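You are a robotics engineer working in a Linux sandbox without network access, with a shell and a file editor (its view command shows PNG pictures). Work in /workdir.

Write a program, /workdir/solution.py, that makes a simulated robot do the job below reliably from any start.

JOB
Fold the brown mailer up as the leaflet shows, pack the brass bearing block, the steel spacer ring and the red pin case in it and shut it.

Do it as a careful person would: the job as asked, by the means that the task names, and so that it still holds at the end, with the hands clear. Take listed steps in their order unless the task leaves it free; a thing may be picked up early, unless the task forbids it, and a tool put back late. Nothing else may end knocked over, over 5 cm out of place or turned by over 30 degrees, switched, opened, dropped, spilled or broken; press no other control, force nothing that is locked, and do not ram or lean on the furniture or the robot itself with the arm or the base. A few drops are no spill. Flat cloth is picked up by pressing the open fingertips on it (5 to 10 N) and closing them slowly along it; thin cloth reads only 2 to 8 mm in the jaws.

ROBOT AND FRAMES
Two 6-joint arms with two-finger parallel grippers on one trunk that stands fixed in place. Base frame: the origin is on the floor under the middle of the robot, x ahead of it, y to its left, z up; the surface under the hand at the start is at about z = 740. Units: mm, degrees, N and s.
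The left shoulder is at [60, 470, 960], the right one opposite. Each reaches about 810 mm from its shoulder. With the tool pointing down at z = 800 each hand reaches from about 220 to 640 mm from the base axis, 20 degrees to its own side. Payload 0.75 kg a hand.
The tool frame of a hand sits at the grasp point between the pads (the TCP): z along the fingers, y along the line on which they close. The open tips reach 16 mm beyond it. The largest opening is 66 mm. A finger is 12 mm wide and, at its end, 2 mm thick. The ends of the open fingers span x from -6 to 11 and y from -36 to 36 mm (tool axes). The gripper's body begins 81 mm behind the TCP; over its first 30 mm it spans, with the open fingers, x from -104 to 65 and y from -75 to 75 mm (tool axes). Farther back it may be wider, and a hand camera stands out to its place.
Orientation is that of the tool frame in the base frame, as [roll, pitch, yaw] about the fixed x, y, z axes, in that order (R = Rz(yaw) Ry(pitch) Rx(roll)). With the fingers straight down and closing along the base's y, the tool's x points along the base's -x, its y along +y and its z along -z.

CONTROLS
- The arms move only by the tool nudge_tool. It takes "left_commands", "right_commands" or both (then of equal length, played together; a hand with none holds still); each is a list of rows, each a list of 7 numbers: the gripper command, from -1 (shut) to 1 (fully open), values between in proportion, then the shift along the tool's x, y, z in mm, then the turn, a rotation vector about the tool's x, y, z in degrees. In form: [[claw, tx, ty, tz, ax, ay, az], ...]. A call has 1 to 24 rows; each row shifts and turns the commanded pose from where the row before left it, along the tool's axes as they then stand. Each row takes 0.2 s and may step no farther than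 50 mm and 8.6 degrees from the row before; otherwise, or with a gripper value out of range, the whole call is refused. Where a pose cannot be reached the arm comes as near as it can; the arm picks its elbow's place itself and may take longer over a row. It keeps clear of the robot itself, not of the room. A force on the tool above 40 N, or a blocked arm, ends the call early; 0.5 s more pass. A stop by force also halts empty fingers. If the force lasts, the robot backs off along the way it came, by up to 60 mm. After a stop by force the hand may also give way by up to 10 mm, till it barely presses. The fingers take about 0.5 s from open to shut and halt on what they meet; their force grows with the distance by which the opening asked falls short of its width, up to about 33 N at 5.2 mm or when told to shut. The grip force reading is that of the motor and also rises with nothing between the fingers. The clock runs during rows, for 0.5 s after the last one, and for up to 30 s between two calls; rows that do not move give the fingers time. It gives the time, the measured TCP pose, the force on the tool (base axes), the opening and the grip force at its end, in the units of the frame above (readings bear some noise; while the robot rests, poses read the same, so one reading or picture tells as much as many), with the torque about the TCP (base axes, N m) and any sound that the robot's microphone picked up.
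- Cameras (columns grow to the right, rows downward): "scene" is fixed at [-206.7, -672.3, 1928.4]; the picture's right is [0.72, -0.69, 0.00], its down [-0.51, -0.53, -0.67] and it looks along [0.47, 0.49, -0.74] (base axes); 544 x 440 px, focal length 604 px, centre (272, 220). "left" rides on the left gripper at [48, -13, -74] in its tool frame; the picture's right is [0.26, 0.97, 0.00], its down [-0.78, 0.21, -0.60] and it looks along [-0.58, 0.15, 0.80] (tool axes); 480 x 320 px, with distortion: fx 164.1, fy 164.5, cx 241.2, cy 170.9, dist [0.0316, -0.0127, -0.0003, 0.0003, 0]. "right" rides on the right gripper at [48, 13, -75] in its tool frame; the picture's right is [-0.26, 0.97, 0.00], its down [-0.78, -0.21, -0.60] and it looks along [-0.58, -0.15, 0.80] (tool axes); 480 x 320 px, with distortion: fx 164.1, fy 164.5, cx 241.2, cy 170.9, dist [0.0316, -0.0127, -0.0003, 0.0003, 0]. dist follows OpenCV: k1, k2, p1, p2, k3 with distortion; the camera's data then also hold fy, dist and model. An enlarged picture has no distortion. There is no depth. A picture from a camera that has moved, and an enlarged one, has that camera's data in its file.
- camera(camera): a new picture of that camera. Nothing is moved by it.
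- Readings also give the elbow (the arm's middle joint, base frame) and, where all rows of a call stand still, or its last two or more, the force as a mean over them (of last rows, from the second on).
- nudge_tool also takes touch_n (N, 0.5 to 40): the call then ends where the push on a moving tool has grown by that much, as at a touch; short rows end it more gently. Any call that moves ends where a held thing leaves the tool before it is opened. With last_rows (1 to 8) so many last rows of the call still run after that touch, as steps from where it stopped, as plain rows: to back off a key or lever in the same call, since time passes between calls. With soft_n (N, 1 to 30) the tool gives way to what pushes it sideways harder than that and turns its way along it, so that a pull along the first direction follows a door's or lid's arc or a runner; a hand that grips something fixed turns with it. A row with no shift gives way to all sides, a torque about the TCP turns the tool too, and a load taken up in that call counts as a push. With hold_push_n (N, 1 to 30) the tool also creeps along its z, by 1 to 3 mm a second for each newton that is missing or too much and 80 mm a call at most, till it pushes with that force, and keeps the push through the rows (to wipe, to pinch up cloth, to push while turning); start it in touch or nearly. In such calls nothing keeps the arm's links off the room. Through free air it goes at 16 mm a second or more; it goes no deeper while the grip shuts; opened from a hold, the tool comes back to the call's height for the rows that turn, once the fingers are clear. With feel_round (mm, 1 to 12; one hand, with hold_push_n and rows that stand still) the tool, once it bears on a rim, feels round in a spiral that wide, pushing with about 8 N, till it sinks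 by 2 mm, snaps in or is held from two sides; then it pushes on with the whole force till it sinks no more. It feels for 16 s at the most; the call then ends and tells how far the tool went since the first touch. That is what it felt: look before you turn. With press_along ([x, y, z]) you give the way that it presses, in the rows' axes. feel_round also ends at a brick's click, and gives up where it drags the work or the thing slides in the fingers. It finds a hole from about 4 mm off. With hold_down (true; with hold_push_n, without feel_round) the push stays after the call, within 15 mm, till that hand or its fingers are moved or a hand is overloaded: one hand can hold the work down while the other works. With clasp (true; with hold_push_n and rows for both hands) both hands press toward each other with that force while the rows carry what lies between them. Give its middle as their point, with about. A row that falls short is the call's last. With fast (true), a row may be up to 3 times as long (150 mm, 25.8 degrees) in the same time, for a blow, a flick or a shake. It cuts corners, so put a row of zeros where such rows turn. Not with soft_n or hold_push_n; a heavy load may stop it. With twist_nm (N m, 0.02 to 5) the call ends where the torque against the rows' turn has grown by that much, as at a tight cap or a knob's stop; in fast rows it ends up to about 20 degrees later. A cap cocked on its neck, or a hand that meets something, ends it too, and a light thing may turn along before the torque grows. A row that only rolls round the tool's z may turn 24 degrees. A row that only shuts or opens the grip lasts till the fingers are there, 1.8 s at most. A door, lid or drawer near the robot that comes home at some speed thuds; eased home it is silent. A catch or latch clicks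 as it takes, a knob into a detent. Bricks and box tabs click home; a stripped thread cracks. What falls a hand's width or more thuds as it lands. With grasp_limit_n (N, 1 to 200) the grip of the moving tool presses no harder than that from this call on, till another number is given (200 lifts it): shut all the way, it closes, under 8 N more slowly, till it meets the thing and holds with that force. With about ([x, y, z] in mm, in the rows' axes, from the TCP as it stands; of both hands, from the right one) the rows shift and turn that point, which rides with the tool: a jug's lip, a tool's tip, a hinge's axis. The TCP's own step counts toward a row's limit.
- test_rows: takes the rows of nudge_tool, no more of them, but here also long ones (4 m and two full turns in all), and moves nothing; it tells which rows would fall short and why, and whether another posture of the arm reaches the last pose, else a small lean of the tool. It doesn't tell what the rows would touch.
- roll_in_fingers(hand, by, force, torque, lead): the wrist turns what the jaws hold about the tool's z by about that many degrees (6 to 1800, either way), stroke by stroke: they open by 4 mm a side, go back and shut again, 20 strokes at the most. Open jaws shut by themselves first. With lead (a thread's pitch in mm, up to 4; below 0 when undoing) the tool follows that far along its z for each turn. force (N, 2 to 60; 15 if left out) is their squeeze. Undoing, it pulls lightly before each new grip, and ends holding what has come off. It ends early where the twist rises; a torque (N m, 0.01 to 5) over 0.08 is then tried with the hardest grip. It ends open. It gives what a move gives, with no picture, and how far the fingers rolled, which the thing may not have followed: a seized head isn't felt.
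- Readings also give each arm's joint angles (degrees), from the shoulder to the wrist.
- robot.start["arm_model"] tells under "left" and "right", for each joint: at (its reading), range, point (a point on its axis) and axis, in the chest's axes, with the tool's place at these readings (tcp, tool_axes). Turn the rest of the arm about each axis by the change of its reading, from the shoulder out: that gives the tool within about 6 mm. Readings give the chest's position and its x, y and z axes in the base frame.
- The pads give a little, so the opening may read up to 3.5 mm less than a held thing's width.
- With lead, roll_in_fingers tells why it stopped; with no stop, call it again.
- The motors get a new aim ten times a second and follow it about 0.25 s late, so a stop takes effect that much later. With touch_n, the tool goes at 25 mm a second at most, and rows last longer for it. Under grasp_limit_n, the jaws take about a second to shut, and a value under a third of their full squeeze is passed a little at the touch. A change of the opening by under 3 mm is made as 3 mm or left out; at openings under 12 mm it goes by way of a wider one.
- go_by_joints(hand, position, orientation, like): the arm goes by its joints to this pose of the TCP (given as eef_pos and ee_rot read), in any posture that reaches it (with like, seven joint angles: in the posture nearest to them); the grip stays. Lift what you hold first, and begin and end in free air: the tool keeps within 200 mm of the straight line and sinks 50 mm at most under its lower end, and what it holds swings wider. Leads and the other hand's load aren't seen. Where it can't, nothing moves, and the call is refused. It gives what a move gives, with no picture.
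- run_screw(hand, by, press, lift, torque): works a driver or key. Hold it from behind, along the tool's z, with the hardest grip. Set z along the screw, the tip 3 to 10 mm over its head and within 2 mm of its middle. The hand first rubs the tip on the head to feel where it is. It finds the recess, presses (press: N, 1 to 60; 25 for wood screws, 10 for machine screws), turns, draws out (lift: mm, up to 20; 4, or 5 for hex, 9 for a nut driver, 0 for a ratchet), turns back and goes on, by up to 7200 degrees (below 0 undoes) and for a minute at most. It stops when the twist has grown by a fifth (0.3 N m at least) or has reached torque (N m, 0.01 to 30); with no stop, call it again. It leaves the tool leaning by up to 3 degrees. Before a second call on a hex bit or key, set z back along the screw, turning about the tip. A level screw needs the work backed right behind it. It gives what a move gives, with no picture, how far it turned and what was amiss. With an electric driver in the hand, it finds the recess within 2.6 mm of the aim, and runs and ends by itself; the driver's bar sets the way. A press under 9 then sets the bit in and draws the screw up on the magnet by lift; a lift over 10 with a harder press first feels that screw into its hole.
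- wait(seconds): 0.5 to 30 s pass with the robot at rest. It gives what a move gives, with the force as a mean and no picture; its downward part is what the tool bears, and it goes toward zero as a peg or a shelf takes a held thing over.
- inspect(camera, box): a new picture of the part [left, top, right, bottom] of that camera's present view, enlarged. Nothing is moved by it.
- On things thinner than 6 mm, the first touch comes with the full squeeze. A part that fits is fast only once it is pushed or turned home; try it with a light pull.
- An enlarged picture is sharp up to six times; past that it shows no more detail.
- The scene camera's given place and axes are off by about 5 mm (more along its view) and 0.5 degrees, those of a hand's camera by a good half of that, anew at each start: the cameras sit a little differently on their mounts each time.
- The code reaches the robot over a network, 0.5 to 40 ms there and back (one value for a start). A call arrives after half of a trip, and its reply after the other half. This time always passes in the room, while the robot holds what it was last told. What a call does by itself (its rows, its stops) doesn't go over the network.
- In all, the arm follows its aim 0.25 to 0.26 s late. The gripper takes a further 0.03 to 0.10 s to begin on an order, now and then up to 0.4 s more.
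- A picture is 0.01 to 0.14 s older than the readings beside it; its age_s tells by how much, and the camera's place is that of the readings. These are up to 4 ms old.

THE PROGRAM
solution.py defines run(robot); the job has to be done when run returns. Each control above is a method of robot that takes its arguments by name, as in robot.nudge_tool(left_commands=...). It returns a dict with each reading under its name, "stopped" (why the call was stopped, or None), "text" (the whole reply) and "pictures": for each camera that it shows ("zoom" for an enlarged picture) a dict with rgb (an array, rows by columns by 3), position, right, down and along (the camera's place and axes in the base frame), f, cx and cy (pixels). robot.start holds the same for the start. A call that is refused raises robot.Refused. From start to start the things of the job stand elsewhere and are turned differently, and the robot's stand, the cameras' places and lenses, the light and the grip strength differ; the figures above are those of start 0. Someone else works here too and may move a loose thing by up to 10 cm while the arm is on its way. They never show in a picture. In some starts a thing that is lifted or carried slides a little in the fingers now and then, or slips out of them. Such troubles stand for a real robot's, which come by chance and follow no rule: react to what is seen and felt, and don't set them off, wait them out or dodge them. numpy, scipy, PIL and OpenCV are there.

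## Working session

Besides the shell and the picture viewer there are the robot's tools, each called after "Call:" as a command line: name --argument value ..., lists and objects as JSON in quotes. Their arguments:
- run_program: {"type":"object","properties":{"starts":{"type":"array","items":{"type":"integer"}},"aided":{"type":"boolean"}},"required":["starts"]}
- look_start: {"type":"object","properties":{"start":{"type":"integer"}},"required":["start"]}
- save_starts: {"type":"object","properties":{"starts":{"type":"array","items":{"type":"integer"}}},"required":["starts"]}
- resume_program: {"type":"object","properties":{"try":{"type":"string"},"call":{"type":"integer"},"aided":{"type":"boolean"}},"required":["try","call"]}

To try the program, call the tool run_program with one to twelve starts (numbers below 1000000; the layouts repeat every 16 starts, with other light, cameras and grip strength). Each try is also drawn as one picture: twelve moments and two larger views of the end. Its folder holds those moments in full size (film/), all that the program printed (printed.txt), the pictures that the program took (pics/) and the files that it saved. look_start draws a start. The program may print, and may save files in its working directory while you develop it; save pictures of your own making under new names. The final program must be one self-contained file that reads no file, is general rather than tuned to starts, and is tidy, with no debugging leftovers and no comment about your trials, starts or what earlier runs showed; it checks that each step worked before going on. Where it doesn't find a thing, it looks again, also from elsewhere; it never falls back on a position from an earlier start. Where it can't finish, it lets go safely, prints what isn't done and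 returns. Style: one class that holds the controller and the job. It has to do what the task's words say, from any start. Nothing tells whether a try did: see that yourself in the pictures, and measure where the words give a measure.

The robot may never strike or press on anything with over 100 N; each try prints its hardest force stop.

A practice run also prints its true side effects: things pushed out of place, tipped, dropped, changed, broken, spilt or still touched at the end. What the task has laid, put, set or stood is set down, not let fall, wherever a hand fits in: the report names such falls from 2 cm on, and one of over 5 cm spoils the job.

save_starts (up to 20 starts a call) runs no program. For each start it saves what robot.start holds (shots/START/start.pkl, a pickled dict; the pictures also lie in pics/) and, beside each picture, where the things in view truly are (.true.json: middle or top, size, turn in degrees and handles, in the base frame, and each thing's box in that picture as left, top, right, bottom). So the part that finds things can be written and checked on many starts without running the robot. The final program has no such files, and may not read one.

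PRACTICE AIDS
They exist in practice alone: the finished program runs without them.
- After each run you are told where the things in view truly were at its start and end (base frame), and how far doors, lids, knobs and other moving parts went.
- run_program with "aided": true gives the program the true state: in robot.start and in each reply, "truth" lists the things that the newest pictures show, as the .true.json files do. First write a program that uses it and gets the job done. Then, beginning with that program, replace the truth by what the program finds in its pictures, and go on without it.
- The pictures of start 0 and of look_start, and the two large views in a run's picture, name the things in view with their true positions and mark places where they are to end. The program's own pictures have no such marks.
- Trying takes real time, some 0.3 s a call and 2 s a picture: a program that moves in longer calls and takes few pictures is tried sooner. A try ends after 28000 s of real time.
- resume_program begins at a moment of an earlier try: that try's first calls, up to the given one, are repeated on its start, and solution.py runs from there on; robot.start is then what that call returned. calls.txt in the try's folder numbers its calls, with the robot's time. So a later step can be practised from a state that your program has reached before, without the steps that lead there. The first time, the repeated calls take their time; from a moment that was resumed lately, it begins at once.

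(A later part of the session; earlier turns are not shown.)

```bash
cd /workdir && sed -n '/^MARK 5 /,/Could/p' runs/058_start44/log.txt | cut -c1-190; grep -n "bracket\|_cam\|rail" sim.py | head
```

```text
MARK 5 190 t 262.6
202 fit 0.03 x 457(-1) y -17(+1) yaw -11(-0)
204 tipped    l[-124  20  77] e[-1. -3. -0.2] f[-5 7 2] g66 r[150 -78 125] e[-1.1 -0.3 2.2] f[-12 -4  4] g2 box(1,0,-1) tilt7 B62 lid-0
216 fit 0.05 x 462(-1) y -23(-0) yaw -15(+0) F 11(-1)
218 broken    l[-98 21 36] e[-4.1 -0.9 -4.7] f[-1 -1 2] g66 r[-25 -73  3] e[1.3 0.7 0.7] f[-3 -3 17] g0 box(4,0,-1) F20 B75
228 fit 0.06 x 469(+0) y -24(+0) yaw -16(-0) F 16(-2)
229 132       l[-6 20 57] e[-3.3 -2.2 -2.7] f[-15  8  4] g66 r[29 -94  3] e[5.1 -2.1 0.3] f[0 -1 16] g0 box(17,1,-9) F110 B73
231 fit 0.10 x 485(-1) y -28(+0) yaw -25(-0)
233 152       l[5 14 46] e[-4.6 -8.2 0.3] f[-19  7  9] g66 r[28 -92  2] e[6. -2. -0.6] f[1 -2 16] g0 box(9,2,-4) F140 lfe-8 rfe-8
235 held      l[7 14 46] e[-2.6 -8.3 0.2] f[-12  2  7] g66 r[29 -92  2] e[6.8 -2.4 -0.6] f[1 -1 17] g0 box(11,1,-5) lfe-11 rfe-11
243 fit 0.03 x 492(-1) y -28(+1) yaw -31(+0) F 86(+3) B 72(-1)
MARK 6 244 t 349.2
251 clamp     l[-75 54 51] e[-3.7 1.6 -4.7] f[-1 2 11] g2 box(-3,5,0) F84 lfe-1 rfe-1
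253 fit 0.01 x 446(-1) y 5(-0) yaw -0(-0) F 86(+2)
259 front ear r[-34 -76 14] e[3. -4.1 -0.1] f[-7 -6 4] g0 box(1,0,0) rfe138
266 back ear  r[37 -79 23] e[1.6 -1.7 0.8] f[-9 -6 4] g0 box(1,0,0) B72 rfe81 rbe129
276 fit 0.01 x 446(-1) y 6(+1) yaw -0(-0) F 86(+2) B 71(-1) rfe 77(-4~6) rbe 76(+0)
MARK 7 277 t 420.1
285 clamp     r[-71 -53 54] e[0.1 -1.3 -0.9] f[-2 1 11] g2 box(1,0,0) rbe76
287 fit 0.01 x 450(-1) y 1(+1) yaw 0(+0) F 84(+1)
293 front ear l[-34 74 15] e[3.3 2.1 -0.7] f[-6 6 4] g0 box(7,-7,-3) F81 lfe152
300 back ear  l[37 77 23] e[1.1 -1. -0.1] f[-7 6 4] g0 box(6,-6,-2) lfe90 lbe122
310 fit 0.01 x 455(-1) y -5(-0) yaw -2(-0) F 84(+2) B 72(-1) lfe 84(-5~6) lbe 74(+3~2)
MARK 8 311 t 490.3
319 clamp     r[-62 -55 54] e[2.2 -2.6 -1.1] f[-2 0 13] g2 box(4,-3,0) F91 lbe72
324 fit 0.01 x 453(-1) y -2(+1) yaw -0(-0)
326 tipped    l[-18 267 52] e[0.9 0.6 -4.3] f[-1 1 4] g66 r[-57 -51 77] e[0.1 -0.9 1. ] f[-9 -6 1] g2 box(-0,0,-1) tilt10 
329 lowered   l[-13 223 30] e[1. -0.4 -1.1] f[-6 2 4] g66 r[-65 -53 54] e[2.4 -3. -1.3] f[4 3 14] g2 box(1,-1,-1) lO4 lT2
330 scoop     l[-12 206 29] e[1.5 0.5 -1.6] f[-6 2 4] g66 box(2,-2,-2) lO6 lT3 lI3
331 up        l[-9 73 142] e[5.2 3.7 -2.1] f[-8 8 2] g66 box(2,-2,-2) lbe91 lO90 lT11 lI9
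335 fit 0.04 x 454(-1) y -4(-0) yaw -1(+1) lO 48(+0) lT 2(+0~2)
338 flat      l[-1 116 83] e[7.6 4.7 4.4] f[-7 11 8] g66 box(1,0,-1) B69 lfe99 lbe96 lT37 lI44
345 fit 0.02 x 454(-1) y -9(-0) yaw -1(-0) B 68(-1) F 93(+3)
352 lid       r[57 -83 149] e[3.1 -3.3 1.1] f[9 2 3] g2 box(-3,-3,-2) B89 lid6 lfe90 lbe90 lT38
354 rolled    l[23 110 61] e[33.9 3.6 31.2] f[-4 13 17] g29 box(10,2,-8) F84 tk-5 lT81 lI84
356 squeezed  l[9 99 60] e[18.9 -9.5 33.1] f[-3 9 21] g11 box(5,-7,-4) lT70 lI110
358 back      l[7 97 60] e[16.8 -7.2 33.2] f[3 -3 16] g9 box(4,-7,-3) tk-1 lT60 lI119
360 sheared   l[8 100 57] e[17.6 -13.3 30.5] f[-2 9 25] g12 box(4,-8,-3) lid2 lT74 lI106
362 back      l[3 97 57] e[13.1 -6.6 29.9] f[3 -4 15] g8 box(1,-8,-2) lid4 lT60 lI119
364 sheared   l[5 99 56] e[14.6 -13.8 28.6] f[-6 11 24] g12 box(1,-8,-2) lid2 lT68 lI112
366 back      l[1 97 55] e[10.9 -7.5 28.3] f[1 -2 14] g8 box(-1,-8,-1) lid3 lT60 lI119
368 sheared   l[2 99 53] e[11.8 -13.9 26.1] f[-6 9 22] g13 box(-1,-9,-2) lid1 lT69 lI111
370 back      l[-1 96 53] e[9.1 -7.5 25.7] f[2 -4 12] g8 box(-3,-8,-1) lT60 lI119
372 sheared   l[0 99 51] e[10.1 -13.9 23.5] f[-5 8 20] g13 box(-3,-9,-1) lT68 lI112
Could not fold the left side wall: the left tabs did not click home
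52:            W+=f'<body name="{h}_tool" gravcomp="1" pos="{fm(T[:3,3])}"><geom name="{h}_rail" type="box" size=".032 .077 .0135" pos="-.002 0 -.0865" {ct} mass=".12"/><geom name="{h}_motor" type="box" size=".026 .02 .018" pos="-.016 0 -.116" {ct} mass=".05"/>'
53:            W+=f'<geom name="{h}_cam" type="sphere" size=".0125" pos="{fm([51,sy,-79])}" {ct} mass=".001"/><geom name="{h}_bracket" type="box" size=".036 .023 .014" pos="-.078 0 -.113" euler="0 .45 0" {ct} mass=".04"/>'
```

```bash
cd /workdir && sed -n '/^MARK 4 /,$p' runs/058_start19/log.txt | cut -c1-190; ls runs/058_start19/pics | grep png | tail -42 | tr '\n' ' '; cat sheet.py
```

```text
MARK 4 123 t 142.0
131 fit 0.00 x 287(+3) y -1(-3) yaw -2(-1)
139 edge      l[219 127  9] e[1.1 0.9 1.7] f[-5 15 0] g66 r[215 -4  3] e[-0.2 1.6 -1.6] f[4 -5 12] g0 box(-2,3,1) lw3
140 pried     l[215 105 47] e[-3.1 -11.1  6.3] f[-3 6 -2] g66 r[215 -4  3] e[0.1 1.6 -1.5] f[7 1 12] g0 box(-2,3,1) lw48
153 fit 0.00 x 286(+2) y -2(-3) yaw -2(-1) lw 21(-1)
155 28        l[196 91 96] e[10. 10.2 -3.4] f[10 0 -9] g66 r[-6 -85  5] e[2.9 1. 0.1] f[0 -3 19] g0 box(2,2,-1) B15 lid9
157 pinch     l[33 80 149] e[-0.1 0.  3.7] f[4 -1 -4] g0 r[-7 -86  5] e[2.6 0.2 -0.6] f[-1 -1 18] g0 box(2,1,-2) B21
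161 147       l[-58 81 82] e[-0.4 0.6 0.1] f[3 -1 3] g0 box(-175,2,-10) lid-1
171 fit 0.08 x 307(+19~2) y -7(-6) yaw -3(+1) B 32(+11) lid -1(+0~2)
Could not raise the back wall: the back panel stands at 32 degrees
TROUBLE 5 @ ['raise_back:907', 'require:769']
172 all       l[129 304 201] e[-1.  1.5 0.6] f[11 -1 0] g66 r[157 -257 202] e[2.1 -0.2 2.5] f[3 0 -3] g66 box(-19,5,-1) B21 lw49
184 fit 0.01 x 290(+2) y -3(-2) yaw -4(-0) F 2(+2) B 19(-2) lid 2(+3) lw 49(+0)
195 fit 0.01 x 290(+2) y -3(-2) yaw -4(-0) lw 48(+0)
197 28        l[192 90 99] e[5.5 9.1 -0.8] f[10 0 -9] g65 r[-9 -86  6] e[0.5 0.3 -0. ] f[-1 0 16] g0 box(3,1,-3) B52 lid2 lw51
199 pinch     l[40 85 151] e[6.4 4.6 6.1] f[4 0 -4] g0 r[-10 -87  5] e[-0.5 -0.7 -0.8] f[1 0 16] g0 box(0,0,-1) B101 lid5 lw49
203 147       l[-55 79 83] e[1.8 -0.6 1.1] f[2 -1 4] g0 box(-209,-9,-5) B47 lid1
213 fit 0.02 x 265(+9) y -17(+0) yaw -2(-2) B 46(-1) lid 5(+4)
Could not raise the back wall: the back panel stands at 46 degrees
TROUBLE 5 @ ['raise_back:907', 'require:769']
214 all       l[171 316 201] e[-1.3 1.7 0.8] f[11 -1 -1] g66 r[198 -245 203] e[2.1 0.4 2.8] f[4 0 -3] g66 box(-9,-1,2) B47 lw49
226 fit 0.00 x 258(+2) y -20(-3) yaw -0(-0) F 3(+3~4) B 45(-1) lid 2(+2) lw 49(+0)
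234 147       l[-58 80 84] e[-0.6 0.  2.3] f[2 -1 3] g0 box(-220,-33,-11) 
244 fit 0.19 x 301(+54) y -32(+9) yaw -19(-14) B 65(+18) lid -0(-1~2)
Could not raise the back wall: the back panel stands at 65 degrees
TROUBLE 5 @ ['raise_back:907', 'require:769']
245 all       l[35 355 201] e[0.2 1.4 1.4] f[10 2 -2] g66 r[218 -176 199] e[-1.2 -0.3 -0.8] f[-6 -3 0] g66 box(-48,-26,14) B47 lw49
Not done: raise the back wall, raise the front wall, fold the right ears in, fold the left ears in, fold the left side wall, fold the right side wall, seat the side walls, pack the steel spa
252 all       box(-48,-26,14) B47 lw49
END ('steel', [-6.0, 500.0, 8.0], 0) ('brass', [298.0, -321.0, 8.0], 0) ('red p', [-149.0, 446.0, 9.0], 0)
time 357.5
037_left.png 053_left.png 063_right.png 066_right.png 082_right.png 092_left.png 096_left.png 110_left.png 120_zoom.png 121_left.png 122_right.png 141_zoom.png 142_left.png 143_right.png 153_zoom.png 154_left.png 178_zoom.png 179_left.png 199_zoom.png 200_left.png 201_right.png 202_scene.png 203_zoom.png 212_zoom.png 213_left.png 214_right.png 226_zoom.png 227_left.png 245_zoom.png 246_left.png 247_right.png 248_scene.png 249_zoom.png 258_zoom.png 259_left.png 260_right.png 278_zoom.png 279_left.png 280_right.png 281_scene.png 282_zoom.png 288_scene.png import sys
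from PIL import Image
out=sys.argv[1]; cols=int(sys.argv[2]); fs=sys.argv[3:]
ims=[Image.open(f).convert('RGB') for f in fs]
W=max(i.size[0] for i in ims);H=max(i.size[1] for i in ims)
rows=(len(ims)+cols-1)//cols
S=Image.new('RGB',(W*cols,H*rows))
for k,i in enumerate(ims): S.paste(i,((k%cols)*W,(k//cols)*H))
S.save(out)
```

```bash
cd /workdir && grep -h " pried " runs/05[3-8]_*/log.txt | sed -E 's/.*e\[([^]]*)\] f.* g66 r.*(lw[0-9]+).*/\2/' | cut -c1-8 | sort | uniq -c | tr '\n' ' '; echo; grep -h "fit.* lw [0-9]*(" runs/05[3-8]_*/log.txt | grep -v lid | sed -E 's/.*lw ([0-9]+).*/\1/' | sort -n | uniq -c | tr '\n' ' '; sed -n 1,200p sim.py | cut -c1-260
```

```text
      1 lw23       2 lw29       3 lw30       7 lw31       4 lw32       5 lw33       3 lw34       2 lw35       1 lw36       1 lw37       1 lw48 
      1 6       2 7       9 8       7 9       4 10       3 11       1 12       1 13       1 14       1 21       1 48 """Own approximate replica of the cell, for designing motions (dev only)."""
import numpy as np, mujoco, pickle, json, cv2
from scipy.spatial.transform import Rotation as Rot
from scipy.spatial import ConvexHull
from kin import Arm, J
TH=2.8
def fm(a,k=1e-3): return ' '.join(f'{v*k:.6g}' for v in np.ravel(a))
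def mir(P,sx=1,sy=1): return [(x*sx,y*sy) for x,y in P]
EAR=[(69.5,106),(69.5,164),(73,167.3),(122,167.3),(135,142),(137,106)]
WING=[(142,98.5),(144,112),(152,127),(168,144),(196,161),(240,161),(262,98.5)]
def rect(x0,x1,y0,y1): return [(x0,y0),(x1,y0),(x1,y1),(x0,y1)]
PAN={'floor':(None,None,None,rect(-66.5,66.5,-108.3,108.3)),
 'F':('floor',(-66.5,0),(0,1,0),rect(-139,-66.5,-105.5,105.5)),
 'B':('floor',(66.5,0),(0,-1,0),rect(66.5,139.8,-105.5,105.5)),
 'lid':('B',(139.8,0),(0,-1,0),rect(139.8,268.8,-97.5,97.5)),
 'tuck':('lid',(268.8,0),(0,-1,0),[(268.8,-92.5),(318,-92.5),(331,-87),(336,-74),(336,74),(331,87),(318,92.5),(268.8,92.5)])}
for s,k in ((1,'l'),(-1,'r')):
    PAN[k+'fe']=('F',(0,104.8*s),(s,0,0),mir(EAR,-1,s)); PAN[k+'be']=('B',(0,104.8*s),(s,0,0),mir(EAR,1,s))
    PAN[k+'O']=('floor',(0,108.3*s),(s,0,0),mir(rect(-68,68,108.3,181.3),1,s))
    PAN[k+'T']=(k+'O',(0,181.3*s),(s,0,0),mir(rect(-64,64,181.3,188.1),1,s))
    PAN[k+'I']=(k+'T',(0,188.1*s),(s,0,0),mir([(-64,188.1),(64,188.1),(61,259.3),(-61,259.3)],1,s))
    PAN[k+'w']=('lid',(0,97.3*s),(s,0,0),mir(WING,1,s))
LEN={'F':211,'B':211,'lid':195,'tuck':185,'fe':67,'be':67,'O':133,'T':128,'I':128,'w':120}
LONG={'F':'front wall','B':'back wall','lid':'lid','tuck':'tuck flap'}
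for s in ('left','right'):
    for n,k in (('outer wall','O'),('wall top','T'),('inner wall','I'),('front ear','fe'),('back ear','be'),('lid wing','w')): LONG[s[0]+k]=s+' '+n
ITEMS={'brass bearing block':('box',(35,17,8),.25),'steel spacer ring':('cylinder',(25,8),.15),'red pin case':('box',(46,9,9),.03)}
FING=np.array([(-2.5,0,16),(7.5,0,16),(-2.5,1.2,16),(7.5,1.2,16),(-31,1.5,-48),(31,1.5,-48),(-31,30,-48),(24,30,-48),(-24,4,-73),(24,4,-73),(-24,29,-73),(24,29,-73),(-10,0,-5),(14,0,-5)],float)
KP=[60,200,220,30,50,10];FR=[.3,2.1,1.9,.17,.17,.066];DAMP=[7,22,22,3,5,1]
DEF=dict(k=.5,alpha=.52,y0=8,lim=138,limT=102,mu_t=.6,mu_c=.5,mu_f=.9,dens=.2,brk=.6,hid=0,fric=.008,latch=1.)
class Refused(Exception): pass
class Sim:
    Refused=Refused
    def __init__(s,start,seed=0,**par):
        s.par=P=DEF|par; s.rng=np.random.default_rng(seed)
        st=pickle.load(open(f'/workdir/shots/{start%16}/start.pkl','rb')); s.st=st
        tr={t['name']:t for c in ('scene','left','right') for t in json.load(open(f'/workdir/shots/{start%16}/pics/000_{c}.true.json'))['things']}
        s.arm={h:Arm(st['arm_model'][h]) for h in ('left','right')}
        A='';W='';ACT='';EQ='';EX=''
        fr=lambda mu,pr:f'friction="{mu} .004 .0001" priority="{pr}"'
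        for h,a in s.arm.items():
            T,_,As,Ps=a.fk(np.zeros(6),True); y=Ps[0][1]; ct='contype="%d" conaffinity="%d"'%((2,13) if h=='left' else (4,11))
            geo=[f'<geom name="{h}_base" type="cylinder" size=".05 .04" pos="{fm([60,y,915])}" contype="0" conaffinity="0" mass=".5"/>',
                 f'<geom name="{h}_upper" type="box" size=".025 .035 .16" pos="{fm([60,y,1110])}" contype="0" conaffinity="0" mass=".1"/>',
                 f'<geom name="{h}_fore" type="box" size=".022 .03 .1" pos="{fm([119.5,y,1350])}" {ct} mass=".1"/>',
                 f'<geom name="{h}_fore2" type="box" size=".03 .036 .058" pos="{fm([119.5,y,1518])}" {ct} mass=".1"/>',
                 f'<geom name="{h}_wrist" type="box" size=".025 .033 .035" pos="{fm([119.5,y,1595])}" {ct} mass=".05"/>','']
            for i in range(6):
                W+=f'<body name="{h}{i}" gravcomp="1"><joint name="{h}{i}" pos="{fm(Ps[i])}" axis="{fm(As[i],1)}" range="{fm(a.lim[i],1)}" frictionloss="{FR[i]}" damping="{DAMP[i]}" armature="{[.2,.4,.4,.05,.05,.01][i]}" solreffriction=".004 1" solimpfriction=
                ACT+=f'<position name="{h}{i}" joint="{h}{i}" kp="{KP[i]}"/>'
            sy=-13 if h=='left' else 13
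            W+=f'<body name="{h}_tool" gravcomp="1" pos="{fm(T[:3,3])}"><geom name="{h}_rail" type="box" size=".032 .077 .0135" pos="-.002 0 -.0865" {ct} mass=".12"/><geom name="{h}_motor" type="box" size=".026 .02 .018" pos="-.016 0 -.116" {ct} mass=".05"/>'
            W+=f'<geom name="{h}_cam" type="sphere" size=".0125" pos="{fm([51,sy,-79])}" {ct} mass=".001"/><geom name="{h}_bracket" type="box" size=".036 .023 .014" pos="-.078 0 -.113" euler="0 .45 0" {ct} mass=".04"/>'
            for k in (1,-1):
                A+=f'<mesh name="{h}f{k}" vertex="{fm(FING*[1,k,1])}"/>'
                W+=f'<body name="{h}_f{k}" gravcomp="1"><joint name="{h}g{k}" type="slide" axis="0 {k} 0" range="0 .033" damping="60" armature=".3"/><geom name="{h}_fing{k}" type="mesh" mesh="{h}f{k}" {ct} mass=".01" {fr(P["mu_f"],3)} condim="4" rgba=".25 .25 
            W+='</body>'*7
            EQ+=f'<joint joint1="{h}g1" joint2="{h}g-1" solref=".003 1" solimp=".999 .999 .001"/>'
            ACT+=f'<position name="{h}g" joint="{h}g1" kp="25000" forcerange="-66 66" forcelimited="true"/>'
        def body(n):
            nonlocal A
            par,piv,ax,poly=PAN[n]; V=[(x,y,z) for x,y in poly for z in (-TH/2,TH/2)]
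            area=ConvexHull(poly).volume; c=np.mean(poly,0); ext=np.ptp(poly,axis=0)
            o=f'<body name="{n}"'
            if par is None:
                m=tr['brown mailer'] if 'at' not in P else dict(centre=list(P['at'][:2]),yaw=P['at'][2]-90); o+=f' pos="{fm(m["centre"][:2]+[740+TH/2])}" euler="0 0 {np.radians(m["yaw"]+90)}"><freejoint name="floor"/>'
            else:
                lim=P['limT'] if n[1:] in ('T','I') else P['lim']
                o+=f'><joint name="{n}" pos="{fm(piv+(0,))}" axis="{fm(ax,1)}" range="-1.6 {np.radians(lim)}" armature="2e-5" damping="{.012*s.L(n)}" frictionloss="{P["fric"]*s.L(n)}" solreflimit=".003 1" solimplimit=".999 .999 .001" solreffriction=".004 1" so
            if len(poly)==4 and n[1:]!='I': o+=f'<geom name="{n}" type="box" pos="{fm([*c,0])}" size="{fm([*ext/2,TH/2])}"'
            else: A+=f'<mesh name="{n}" vertex="{fm(V)}"/>'; o+=f'<geom name="{n}" type="mesh" mesh="{n}"'
            o+=f' mass="{area*1e-6*P["dens"]}" contype="1" conaffinity="15" {fr(P["mu_c"],1)} rgba=".72 .53 .33 1"/>'
            return o+''.join(body(k) for k in PAN if PAN[k][0]==n)+'</body>'
        W+=body('floor')
        for k in 'lr': EX+=f'<exclude body1="{k}O" body2="{k}I"/><exclude body1="floor" body2="{k}I"/>' if P.get('excl',1) else ''
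        for n,(ty,sz,ms) in ITEMS.items():
            t=tr[n] if 'at' not in P else dict(centre={'b':[600,-480,748],'s':[620,480,748],'r':[520,520,749]}[n[0]],yaw=0); W+=f'<body name="{n}" pos="{fm(t["centre"])}" euler="0 0 {np.radians(t["yaw"])}"><freejoint/><geom name="{n}" type="{ty}" size="{fm(sz)
        W+=f'<geom name="table" type="box" size=".45 .7 .05" pos=".45 0 .69" contype="8" conaffinity="7" {fr(P["mu_t"],2)} rgba=".3 .42 .6 1"/>'
        W+='<geom name="platform" type="box" size=".1 .7 .012" pos=".08 0 .83" contype="8" conaffinity="7" rgba=".15 .15 .15 1"/>'
        W+='<geom name="margin" type="box" size=".1 .7 .03" pos=".092 0 .822" contype="8" conaffinity="6" rgba=".15 .15 .15 1"/>'
        W+='<geom name="leaflet" type="box" size=".002 .2 .14" pos=".76 -.08 .85" euler="0 .6 0" contype="8" conaffinity="7" rgba=".9 .9 .9 1"/>'
        xml=f'<mujoco><compiler angle="radian" autolimits="true"/><option timestep=".0015" integrator="implicitfast" cone="elliptic" impratio="5"/><default><geom solref=".004 1" solimp=".99 .999 .0005" rgba=".33 .33 .36 1"/></default><asset>{A}</asset><worldbo
        s.m=m=mujoco.MjModel.from_xml_string(xml); s.d=d=mujoco.MjData(m)
        s.qi={h:np.array([m.joint(f'{h}{i}').qposadr[0] for i in range(6)]) for h in s.arm}
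        s.ai={h:np.array([m.actuator(f'{h}{i}').id for i in range(6)]) for h in s.arm}
        s.H=[n for n in PAN if n!='floor']; s.hj=np.array([m.joint(n).id for n in s.H]); s.hq=m.jnt_qposadr[s.hj]; s.hd=m.jnt_dofadr[s.hj]
        s.hl=np.array([s.L(n) for n in s.H]); s.top=np.zeros(len(s.H)); s.rest=np.zeros(len(s.H)); s.latched={'l':False,'r':False}
        s.cmd={};s.qc={};s.gc={};s.off={}
        for h,a in s.arm.items():
            s.off[h]=np.radians(s.rng.normal(0,1,6)*[.15,.15,.15,.5,.5,1.])*P['hid']
            d.qpos[s.qi[h]]=a.at+s.off[h]; s.qc[h]=a.at.copy(); s.cmd[h]=a.fk(a.at); s.gc[h]=.033
            for k in (1,-1): d.joint(f'{h}g{k}').qpos=.033
        s.aim={h:s.qc[h].copy() for h in s.arm}; s.gaim=dict(s.gc); s.touched={}; s.frames=[]; s.ncall=0; s.maxf=0
        s.gname=[m.geom(i).name for i in range(m.ngeom)]; s.isrob=np.array([n.startswith(('left_','right_')) for n in s.gname])
        s.run(.6); s.t0=d.time; s.start=s.reply()|{'arm_model':st['arm_model'],'pictures':st['pictures']}
    def L(s,n): return LEN[n if n in LEN else n[1:]]/1000
    def crease(s):
        P=s.par; th=s.d.qpos[s.hq]; s.top=np.maximum(s.top,th)
        s.rest=np.maximum(s.rest,.52*th-np.radians(6.3)); s.rest+=np.maximum(.61*th-np.radians(1)-s.rest,0)*.015/3; s.rest=np.minimum(s.rest,th+np.radians(11.5))
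        a=np.degrees(s.top); k=P['brk']*np.interp(a,[0,35,90,180],[1,1,.6,.6])/np.radians(np.maximum(.48*a+6.3,12))*s.hl
        s.m.jnt_stiffness[s.hj]=k; s.m.qpos_spring[s.hq]=s.rest
        ang=dict(zip(s.H,np.degrees(th)))
        for c in 'lr':
            if ang[c+'O']>60 and ang[c+'T']+ang[c+'I']>150:
                e=s.d.body('floor').xmat.reshape(3,3).T@(s.d.body(c+'I').xpos+s.d.body(c+'I').xmat.reshape(3,3)@np.array([0,.2593*(1 if c=='l' else -1),0])-s.d.body('floor').xpos)
                if abs(e[1])>.1015-s.par['latch']/1000 and e[2]<.004: s.latched[c]=True
            if s.latched[c]:
                for n in 'OTI':
                    i=s.H.index(c+n); s.m.jnt_stiffness[s.hj[i]]=4.; s.m.qpos_spring[s.hq[i]]=np.pi/2
    def run(s,T,ramp=None):
        n=max(1,int(round(T/.015))); q0={h:s.qc[h].copy() for h in s.arm}; f6=np.zeros(6); sag={}
        for h,a in s.arm.items():
            T_,_,As,Ps=a.fk((ramp or {}).get(h,s.qc[h]),True); v=np.array([0,.16,.21,.58,.41,.3])/100*(As*np.cross([0,0,1],T_[:3,3]-110*T_[:3,2]-Ps)).sum(1); v[1]+=.0019*As[1]@np.cross([0,0,1],Ps[2]-Ps[1]); sag[h]=np.radians(v)
        for i in range(n):
            for h in s.arm:
                if ramp and h in ramp: s.qc[h]=q0[h]+(ramp[h]-q0[h])*(i+1)/n
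                s.aim[h]+=(s.qc[h]-s.aim[h])*.15; s.d.ctrl[s.ai[h]]=s.aim[h]+s.off[h]+sag[h]
                s.gaim[h]+=np.clip(s.gc[h]-s.gaim[h],-.001,.001); s.d.actuator(h+'g').ctrl=s.gaim[h]
            s.crease(); mujoco.mj_step(s.m,s.d,10)
            if i%3==0:
                G=s.d.contact.geom
                for k in np.nonzero(s.isrob[G].any(1))[0] if len(G) else []:
                    mujoco.mj_contactForce(s.m,s.d,k,f6); key=tuple(sorted((s.gname[G[k,0]],s.gname[G[k,1]]),key=lambda n:not n.startswith(('left_','right_'))))
                    if f6[0]>0: s.touched[key]=max(s.touched.get(key,0),f6[0])
    def wrench(s,h):
        a=s.arm[h]; q=s.d.qpos[s.qi[h]]-s.off[h]; T,Jm,_,Ps=a.fk(q,True); Jm=Jm*np.array([1e-3]*3+[1]*3)[:,None]
        di=s.m.jnt_dofadr[[s.m.joint(f'{h}{i}').id for i in range(6)]]
        tau=s.d.actuator_force[s.ai[h]]-s.d.qfrc_bias[di]+s.d.qfrc_gravcomp[di]-s.m.dof_damping[di]*s.d.qvel[di]
        return T,q,-np.linalg.solve(Jm@Jm.T+1e-4*np.eye(6),Jm@tau),Ps
    def truth(s):
        o=[]
        for n,b in [('brown mailer','floor')]+[(n,n) for n in ITEMS]:
            R=s.d.body(b).xmat.reshape(3,3); o.append(dict(name=n,centre=(s.d.body(b).xpos*1000).tolist(),yaw=np.degrees(np.arctan2(R[1,0],R[0,0]))-(90 if b=='floor' else 0),tilt=np.degrees(np.arccos(min(1,R[2,2])))))
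        return o+[dict(name='brown mailer '+LONG[n],now=float(np.degrees(s.d.qpos[q]))) for n,q in zip(s.H,s.hq)]
    def reply(s,stopped=None):
        r={'stopped':stopped,'text':'','time':s.d.time-getattr(s,'t0',s.d.time),'truth':s.truth(),'pictures':{},'touched':s.touched,'chest position':[0,0,960.],'chest axes':np.eye(3).tolist()}; s.touched={}
        for h in s.arm:
            T,q,w,Ps=s.wrench(h)
            r|={h+'_eef_pos':T[:3,3].tolist(),h+'_ee_rot':Rot.from_matrix(T[:3,:3]).as_euler('xyz',degrees=True).tolist(),h+'_contact_force':w[:3].tolist(),h+'_ft_torque':w[3:].tolist(),h+'_grip_width':float(s.d.joint(h+'g1').qpos[0]*2000),h+'_gripper_force':a
        return r
    def keep(s): s.frames.append((s.ncall,s.d.time-s.t0,s.d.geom_xpos.copy(),s.d.geom_xmat.copy()))
    def nudge_tool(s,left_commands=None,right_commands=None,grasp_limit_n=None,**kw):
        rows={h:r for h,r in (('left',left_commands),('right',right_commands)) if r}; stop=None; s.ncall+=1
        N=len(next(iter(rows.values()))); assert N<=24
        for h in rows:
            if grasp_limit_n: s.m.actuator(h+'g').forcerange=[-2*min(33,grasp_limit_n),66]
            for r in rows[h]:
                if np.linalg.norm(r[1:4])>50 or np.linalg.norm(r[4:])>8.6 or abs(r[0])>1: raise Refused(str(r))
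        for i in range(N):
            ramp={}
            for h in rows:
                r=rows[h][i]; D=np.eye(4); D[:3,:3]=Rot.from_rotvec(r[4:],degrees=True).as_matrix(); D[:3,3]=r[1:4]
                s.cmd[h]=s.cmd[h]@D; ramp[h],e=s.arm[h].ik(s.cmd[h],s.qc[h]); s.gc[h]=(r[0]+1)*.0165-(.002 if r[0]<=-1 else 0)
                if e>2: s.touched[(h,'UNREACHED')]=max(e,s.touched.get((h,'UNREACHED'),0))
            s.run(max(.2,max(np.abs(ramp[h]-s.qc[h]).max() for h in rows)/1.5),ramp); s.keep()
            f=max(np.linalg.norm(s.wrench(h)[2][:3]) for h in rows); s.maxf=max(s.maxf,f)
            if f>40:
                stop=f'force {f:.0f} in row {i+1}'
                for h in rows: s.cmd[h],s.qc[h],_,_=s.wrench(h)
                break
        s.run(.5); s.keep(); return s.reply(stop)
    def go_by_joints(s,hand,position,orientation,like=None):
        T=np.eye(4);T[:3,:3]=Rot.from_euler('xyz',orientation,degrees=True).as_matrix();T[:3,3]=position; a=s.arm[hand]; s.ncall+=1
        ref=s.qc[hand] if like is None else np.radians(np.array(like)[J]); sol=[a.ik(T,q,80) for q in [ref]+[ref*[1,1,1,0,0,0]+np.radians([0,0,0,u,v,w]) for u in (-90,0,90) for v in (-60,60) for w in (-90,90)]]
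        sol=[q for q,e in sol if e<1]
        if not sol: raise Refused('no posture')
        q=min(sol,key=lambda q:np.abs(q-ref).sum()); s.cmd[hand]=T; q0=s.qc[hand].copy(); n=int(np.abs(q-q0).max()/.2)+2
        for i in range(n): s.run(.2,{hand:q0+(q-q0)*(i+1)/n}); s.keep()
        s.run(.6); s.keep(); return s.reply()
    def wait(s,seconds): s.ncall+=1; s.run(min(seconds,8)); return s.reply()
    def camera(s,camera): s.ncall+=1; return {'truth':s.truth(),'pictures':{camera:s.st['pictures'][camera]}}
    def inspect(s,camera,box): s.ncall+=1; return {'truth':s.truth(),'pictures':{}}
    def tris(s):
        if hasattr(s,'_t'): return s._t
        out=[]
        for g in range(s.m.ngeom):
            ty=s.m.geom_type[g]; z=s.m.geom_size[g]
            if ty==7: k=s.m.geom_dataid[g]; V=s.m.mesh_vert[s.m.mesh_vertadr[k]:s.m.mesh_vertadr[k]+s.m.mesh_vertnum[k]]
            elif ty==5: V=np.array([(z[0]*np.cos(t),z[0]*np.sin(t),u*z[1]) for t in np.arange(10)*np.pi/5 for u in (-1,1)])
            else: V=np.array([(a,b,c) for a in (-1,1) for b in (-1,1) for c in (-1,1)])*(z if ty==6 else z[0]*.8)
            h=ConvexHull(V); out.append((V[h.simplices],h.equations[:,:3]))
        s._t=out; return out
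    def draw(s,fr,az=200,el=35,half=230,size=(400,320),at=None,hide=('platform','margin')):
        n,t,X,M=fr; W,H=size; a,e=np.radians([az,el]); back=np.array([np.cos(a)*np.cos(e),np.sin(a)*np.cos(e),np.sin(e)]); rt=np.array([-np.sin(a),np.cos(a),0]); C=np.array([rt,np.cross(rt,back),-back])
        c=X[s.m.geom('floor').id]*1000; c[2]=800; c=c if at is None else np.array(at); k=W/2/half
        Z=np.full((H,W),1e9); I=np.full((H,W,3),235,np.uint8); ID=np.full((H,W),-1); N=np.zeros((H,W),np.float32); light=np.array([-.3,.45,.84])
        for g,(T,Nn) in enumerate(s.tris()):
            if s.gname[g] in hide or s.gname[g].endswith(('_base','_upper')): continue
            R=M[g].reshape(3,3); P=((T@R.T+X[g])*1000-c)@C.T*k+[W/2,H/2,0]; Nw=Nn@R.T; col=s.m.geom_rgba[g,:3]*(np.array([1,1.35,1]) if s.gname[g].startswith('left_') else 1)
            for p,nw in zip(P,Nw):
                if nw@back<=1e-3: continue
                x0,y0=np.maximum(np.floor(p[:,:2].min(0)),0).astype(int); x1,y1=np.minimum(np.ceil(p[:,:2].max(0))+1,[W,H]).astype(int)
                if x1<=x0 or y1<=y0: continue
                mk=np.zeros((y1-y0,x1-x0),np.uint8); cv2.fillConvexPoly(mk,np.round((p[:,:2]-[x0,y0])*16).astype(np.int32),1,8,4)
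                nc=C@nw; z=np.clip(p[0,2]-(nc[0]*(np.arange(x0,x1)[None]-p[0,0])+nc[1]*(np.arange(y0,y1)[:,None]-p[0,1]))/nc[2],p[:,2].min(),p[:,2].max())
                w=(mk>0)&(z<Z[y0:y1,x0:x1]); Z[y0:y1,x0:x1][w]=z[w]; I[y0:y1,x0:x1][w]=np.clip(col*255*(.8+.4*(nw@light)),0,255); ID[y0:y1,x0:x1][w]=g
        ed=(ID[1:,1:]!=ID[:-1,1:])|(ID[1:,1:]!=ID[1:,:-1]); I[1:,1:][ed]//=2
        cv2.putText(I,f'{n} {t:.1f}s',(4,14),0,.5,(255,255,0),1); return I
    def film(s,path,calls=None,n=12,cols=4,ends=False,**kw):
        F=[f for f in s.frames if calls is None or calls[0]<=f[0]<=calls[1]]
```

```bash
cd /workdir && wc -l src/*.py
```

```text
  172 src/a_head.py
  214 src/b_arm.py
  309 src/c_see.py
  439 src/d_job.py
  151 src/e_pack.py
  106 src/f_lid.py
   61 src/g_work.py
  105 src/wrap.py
 1557 total
```

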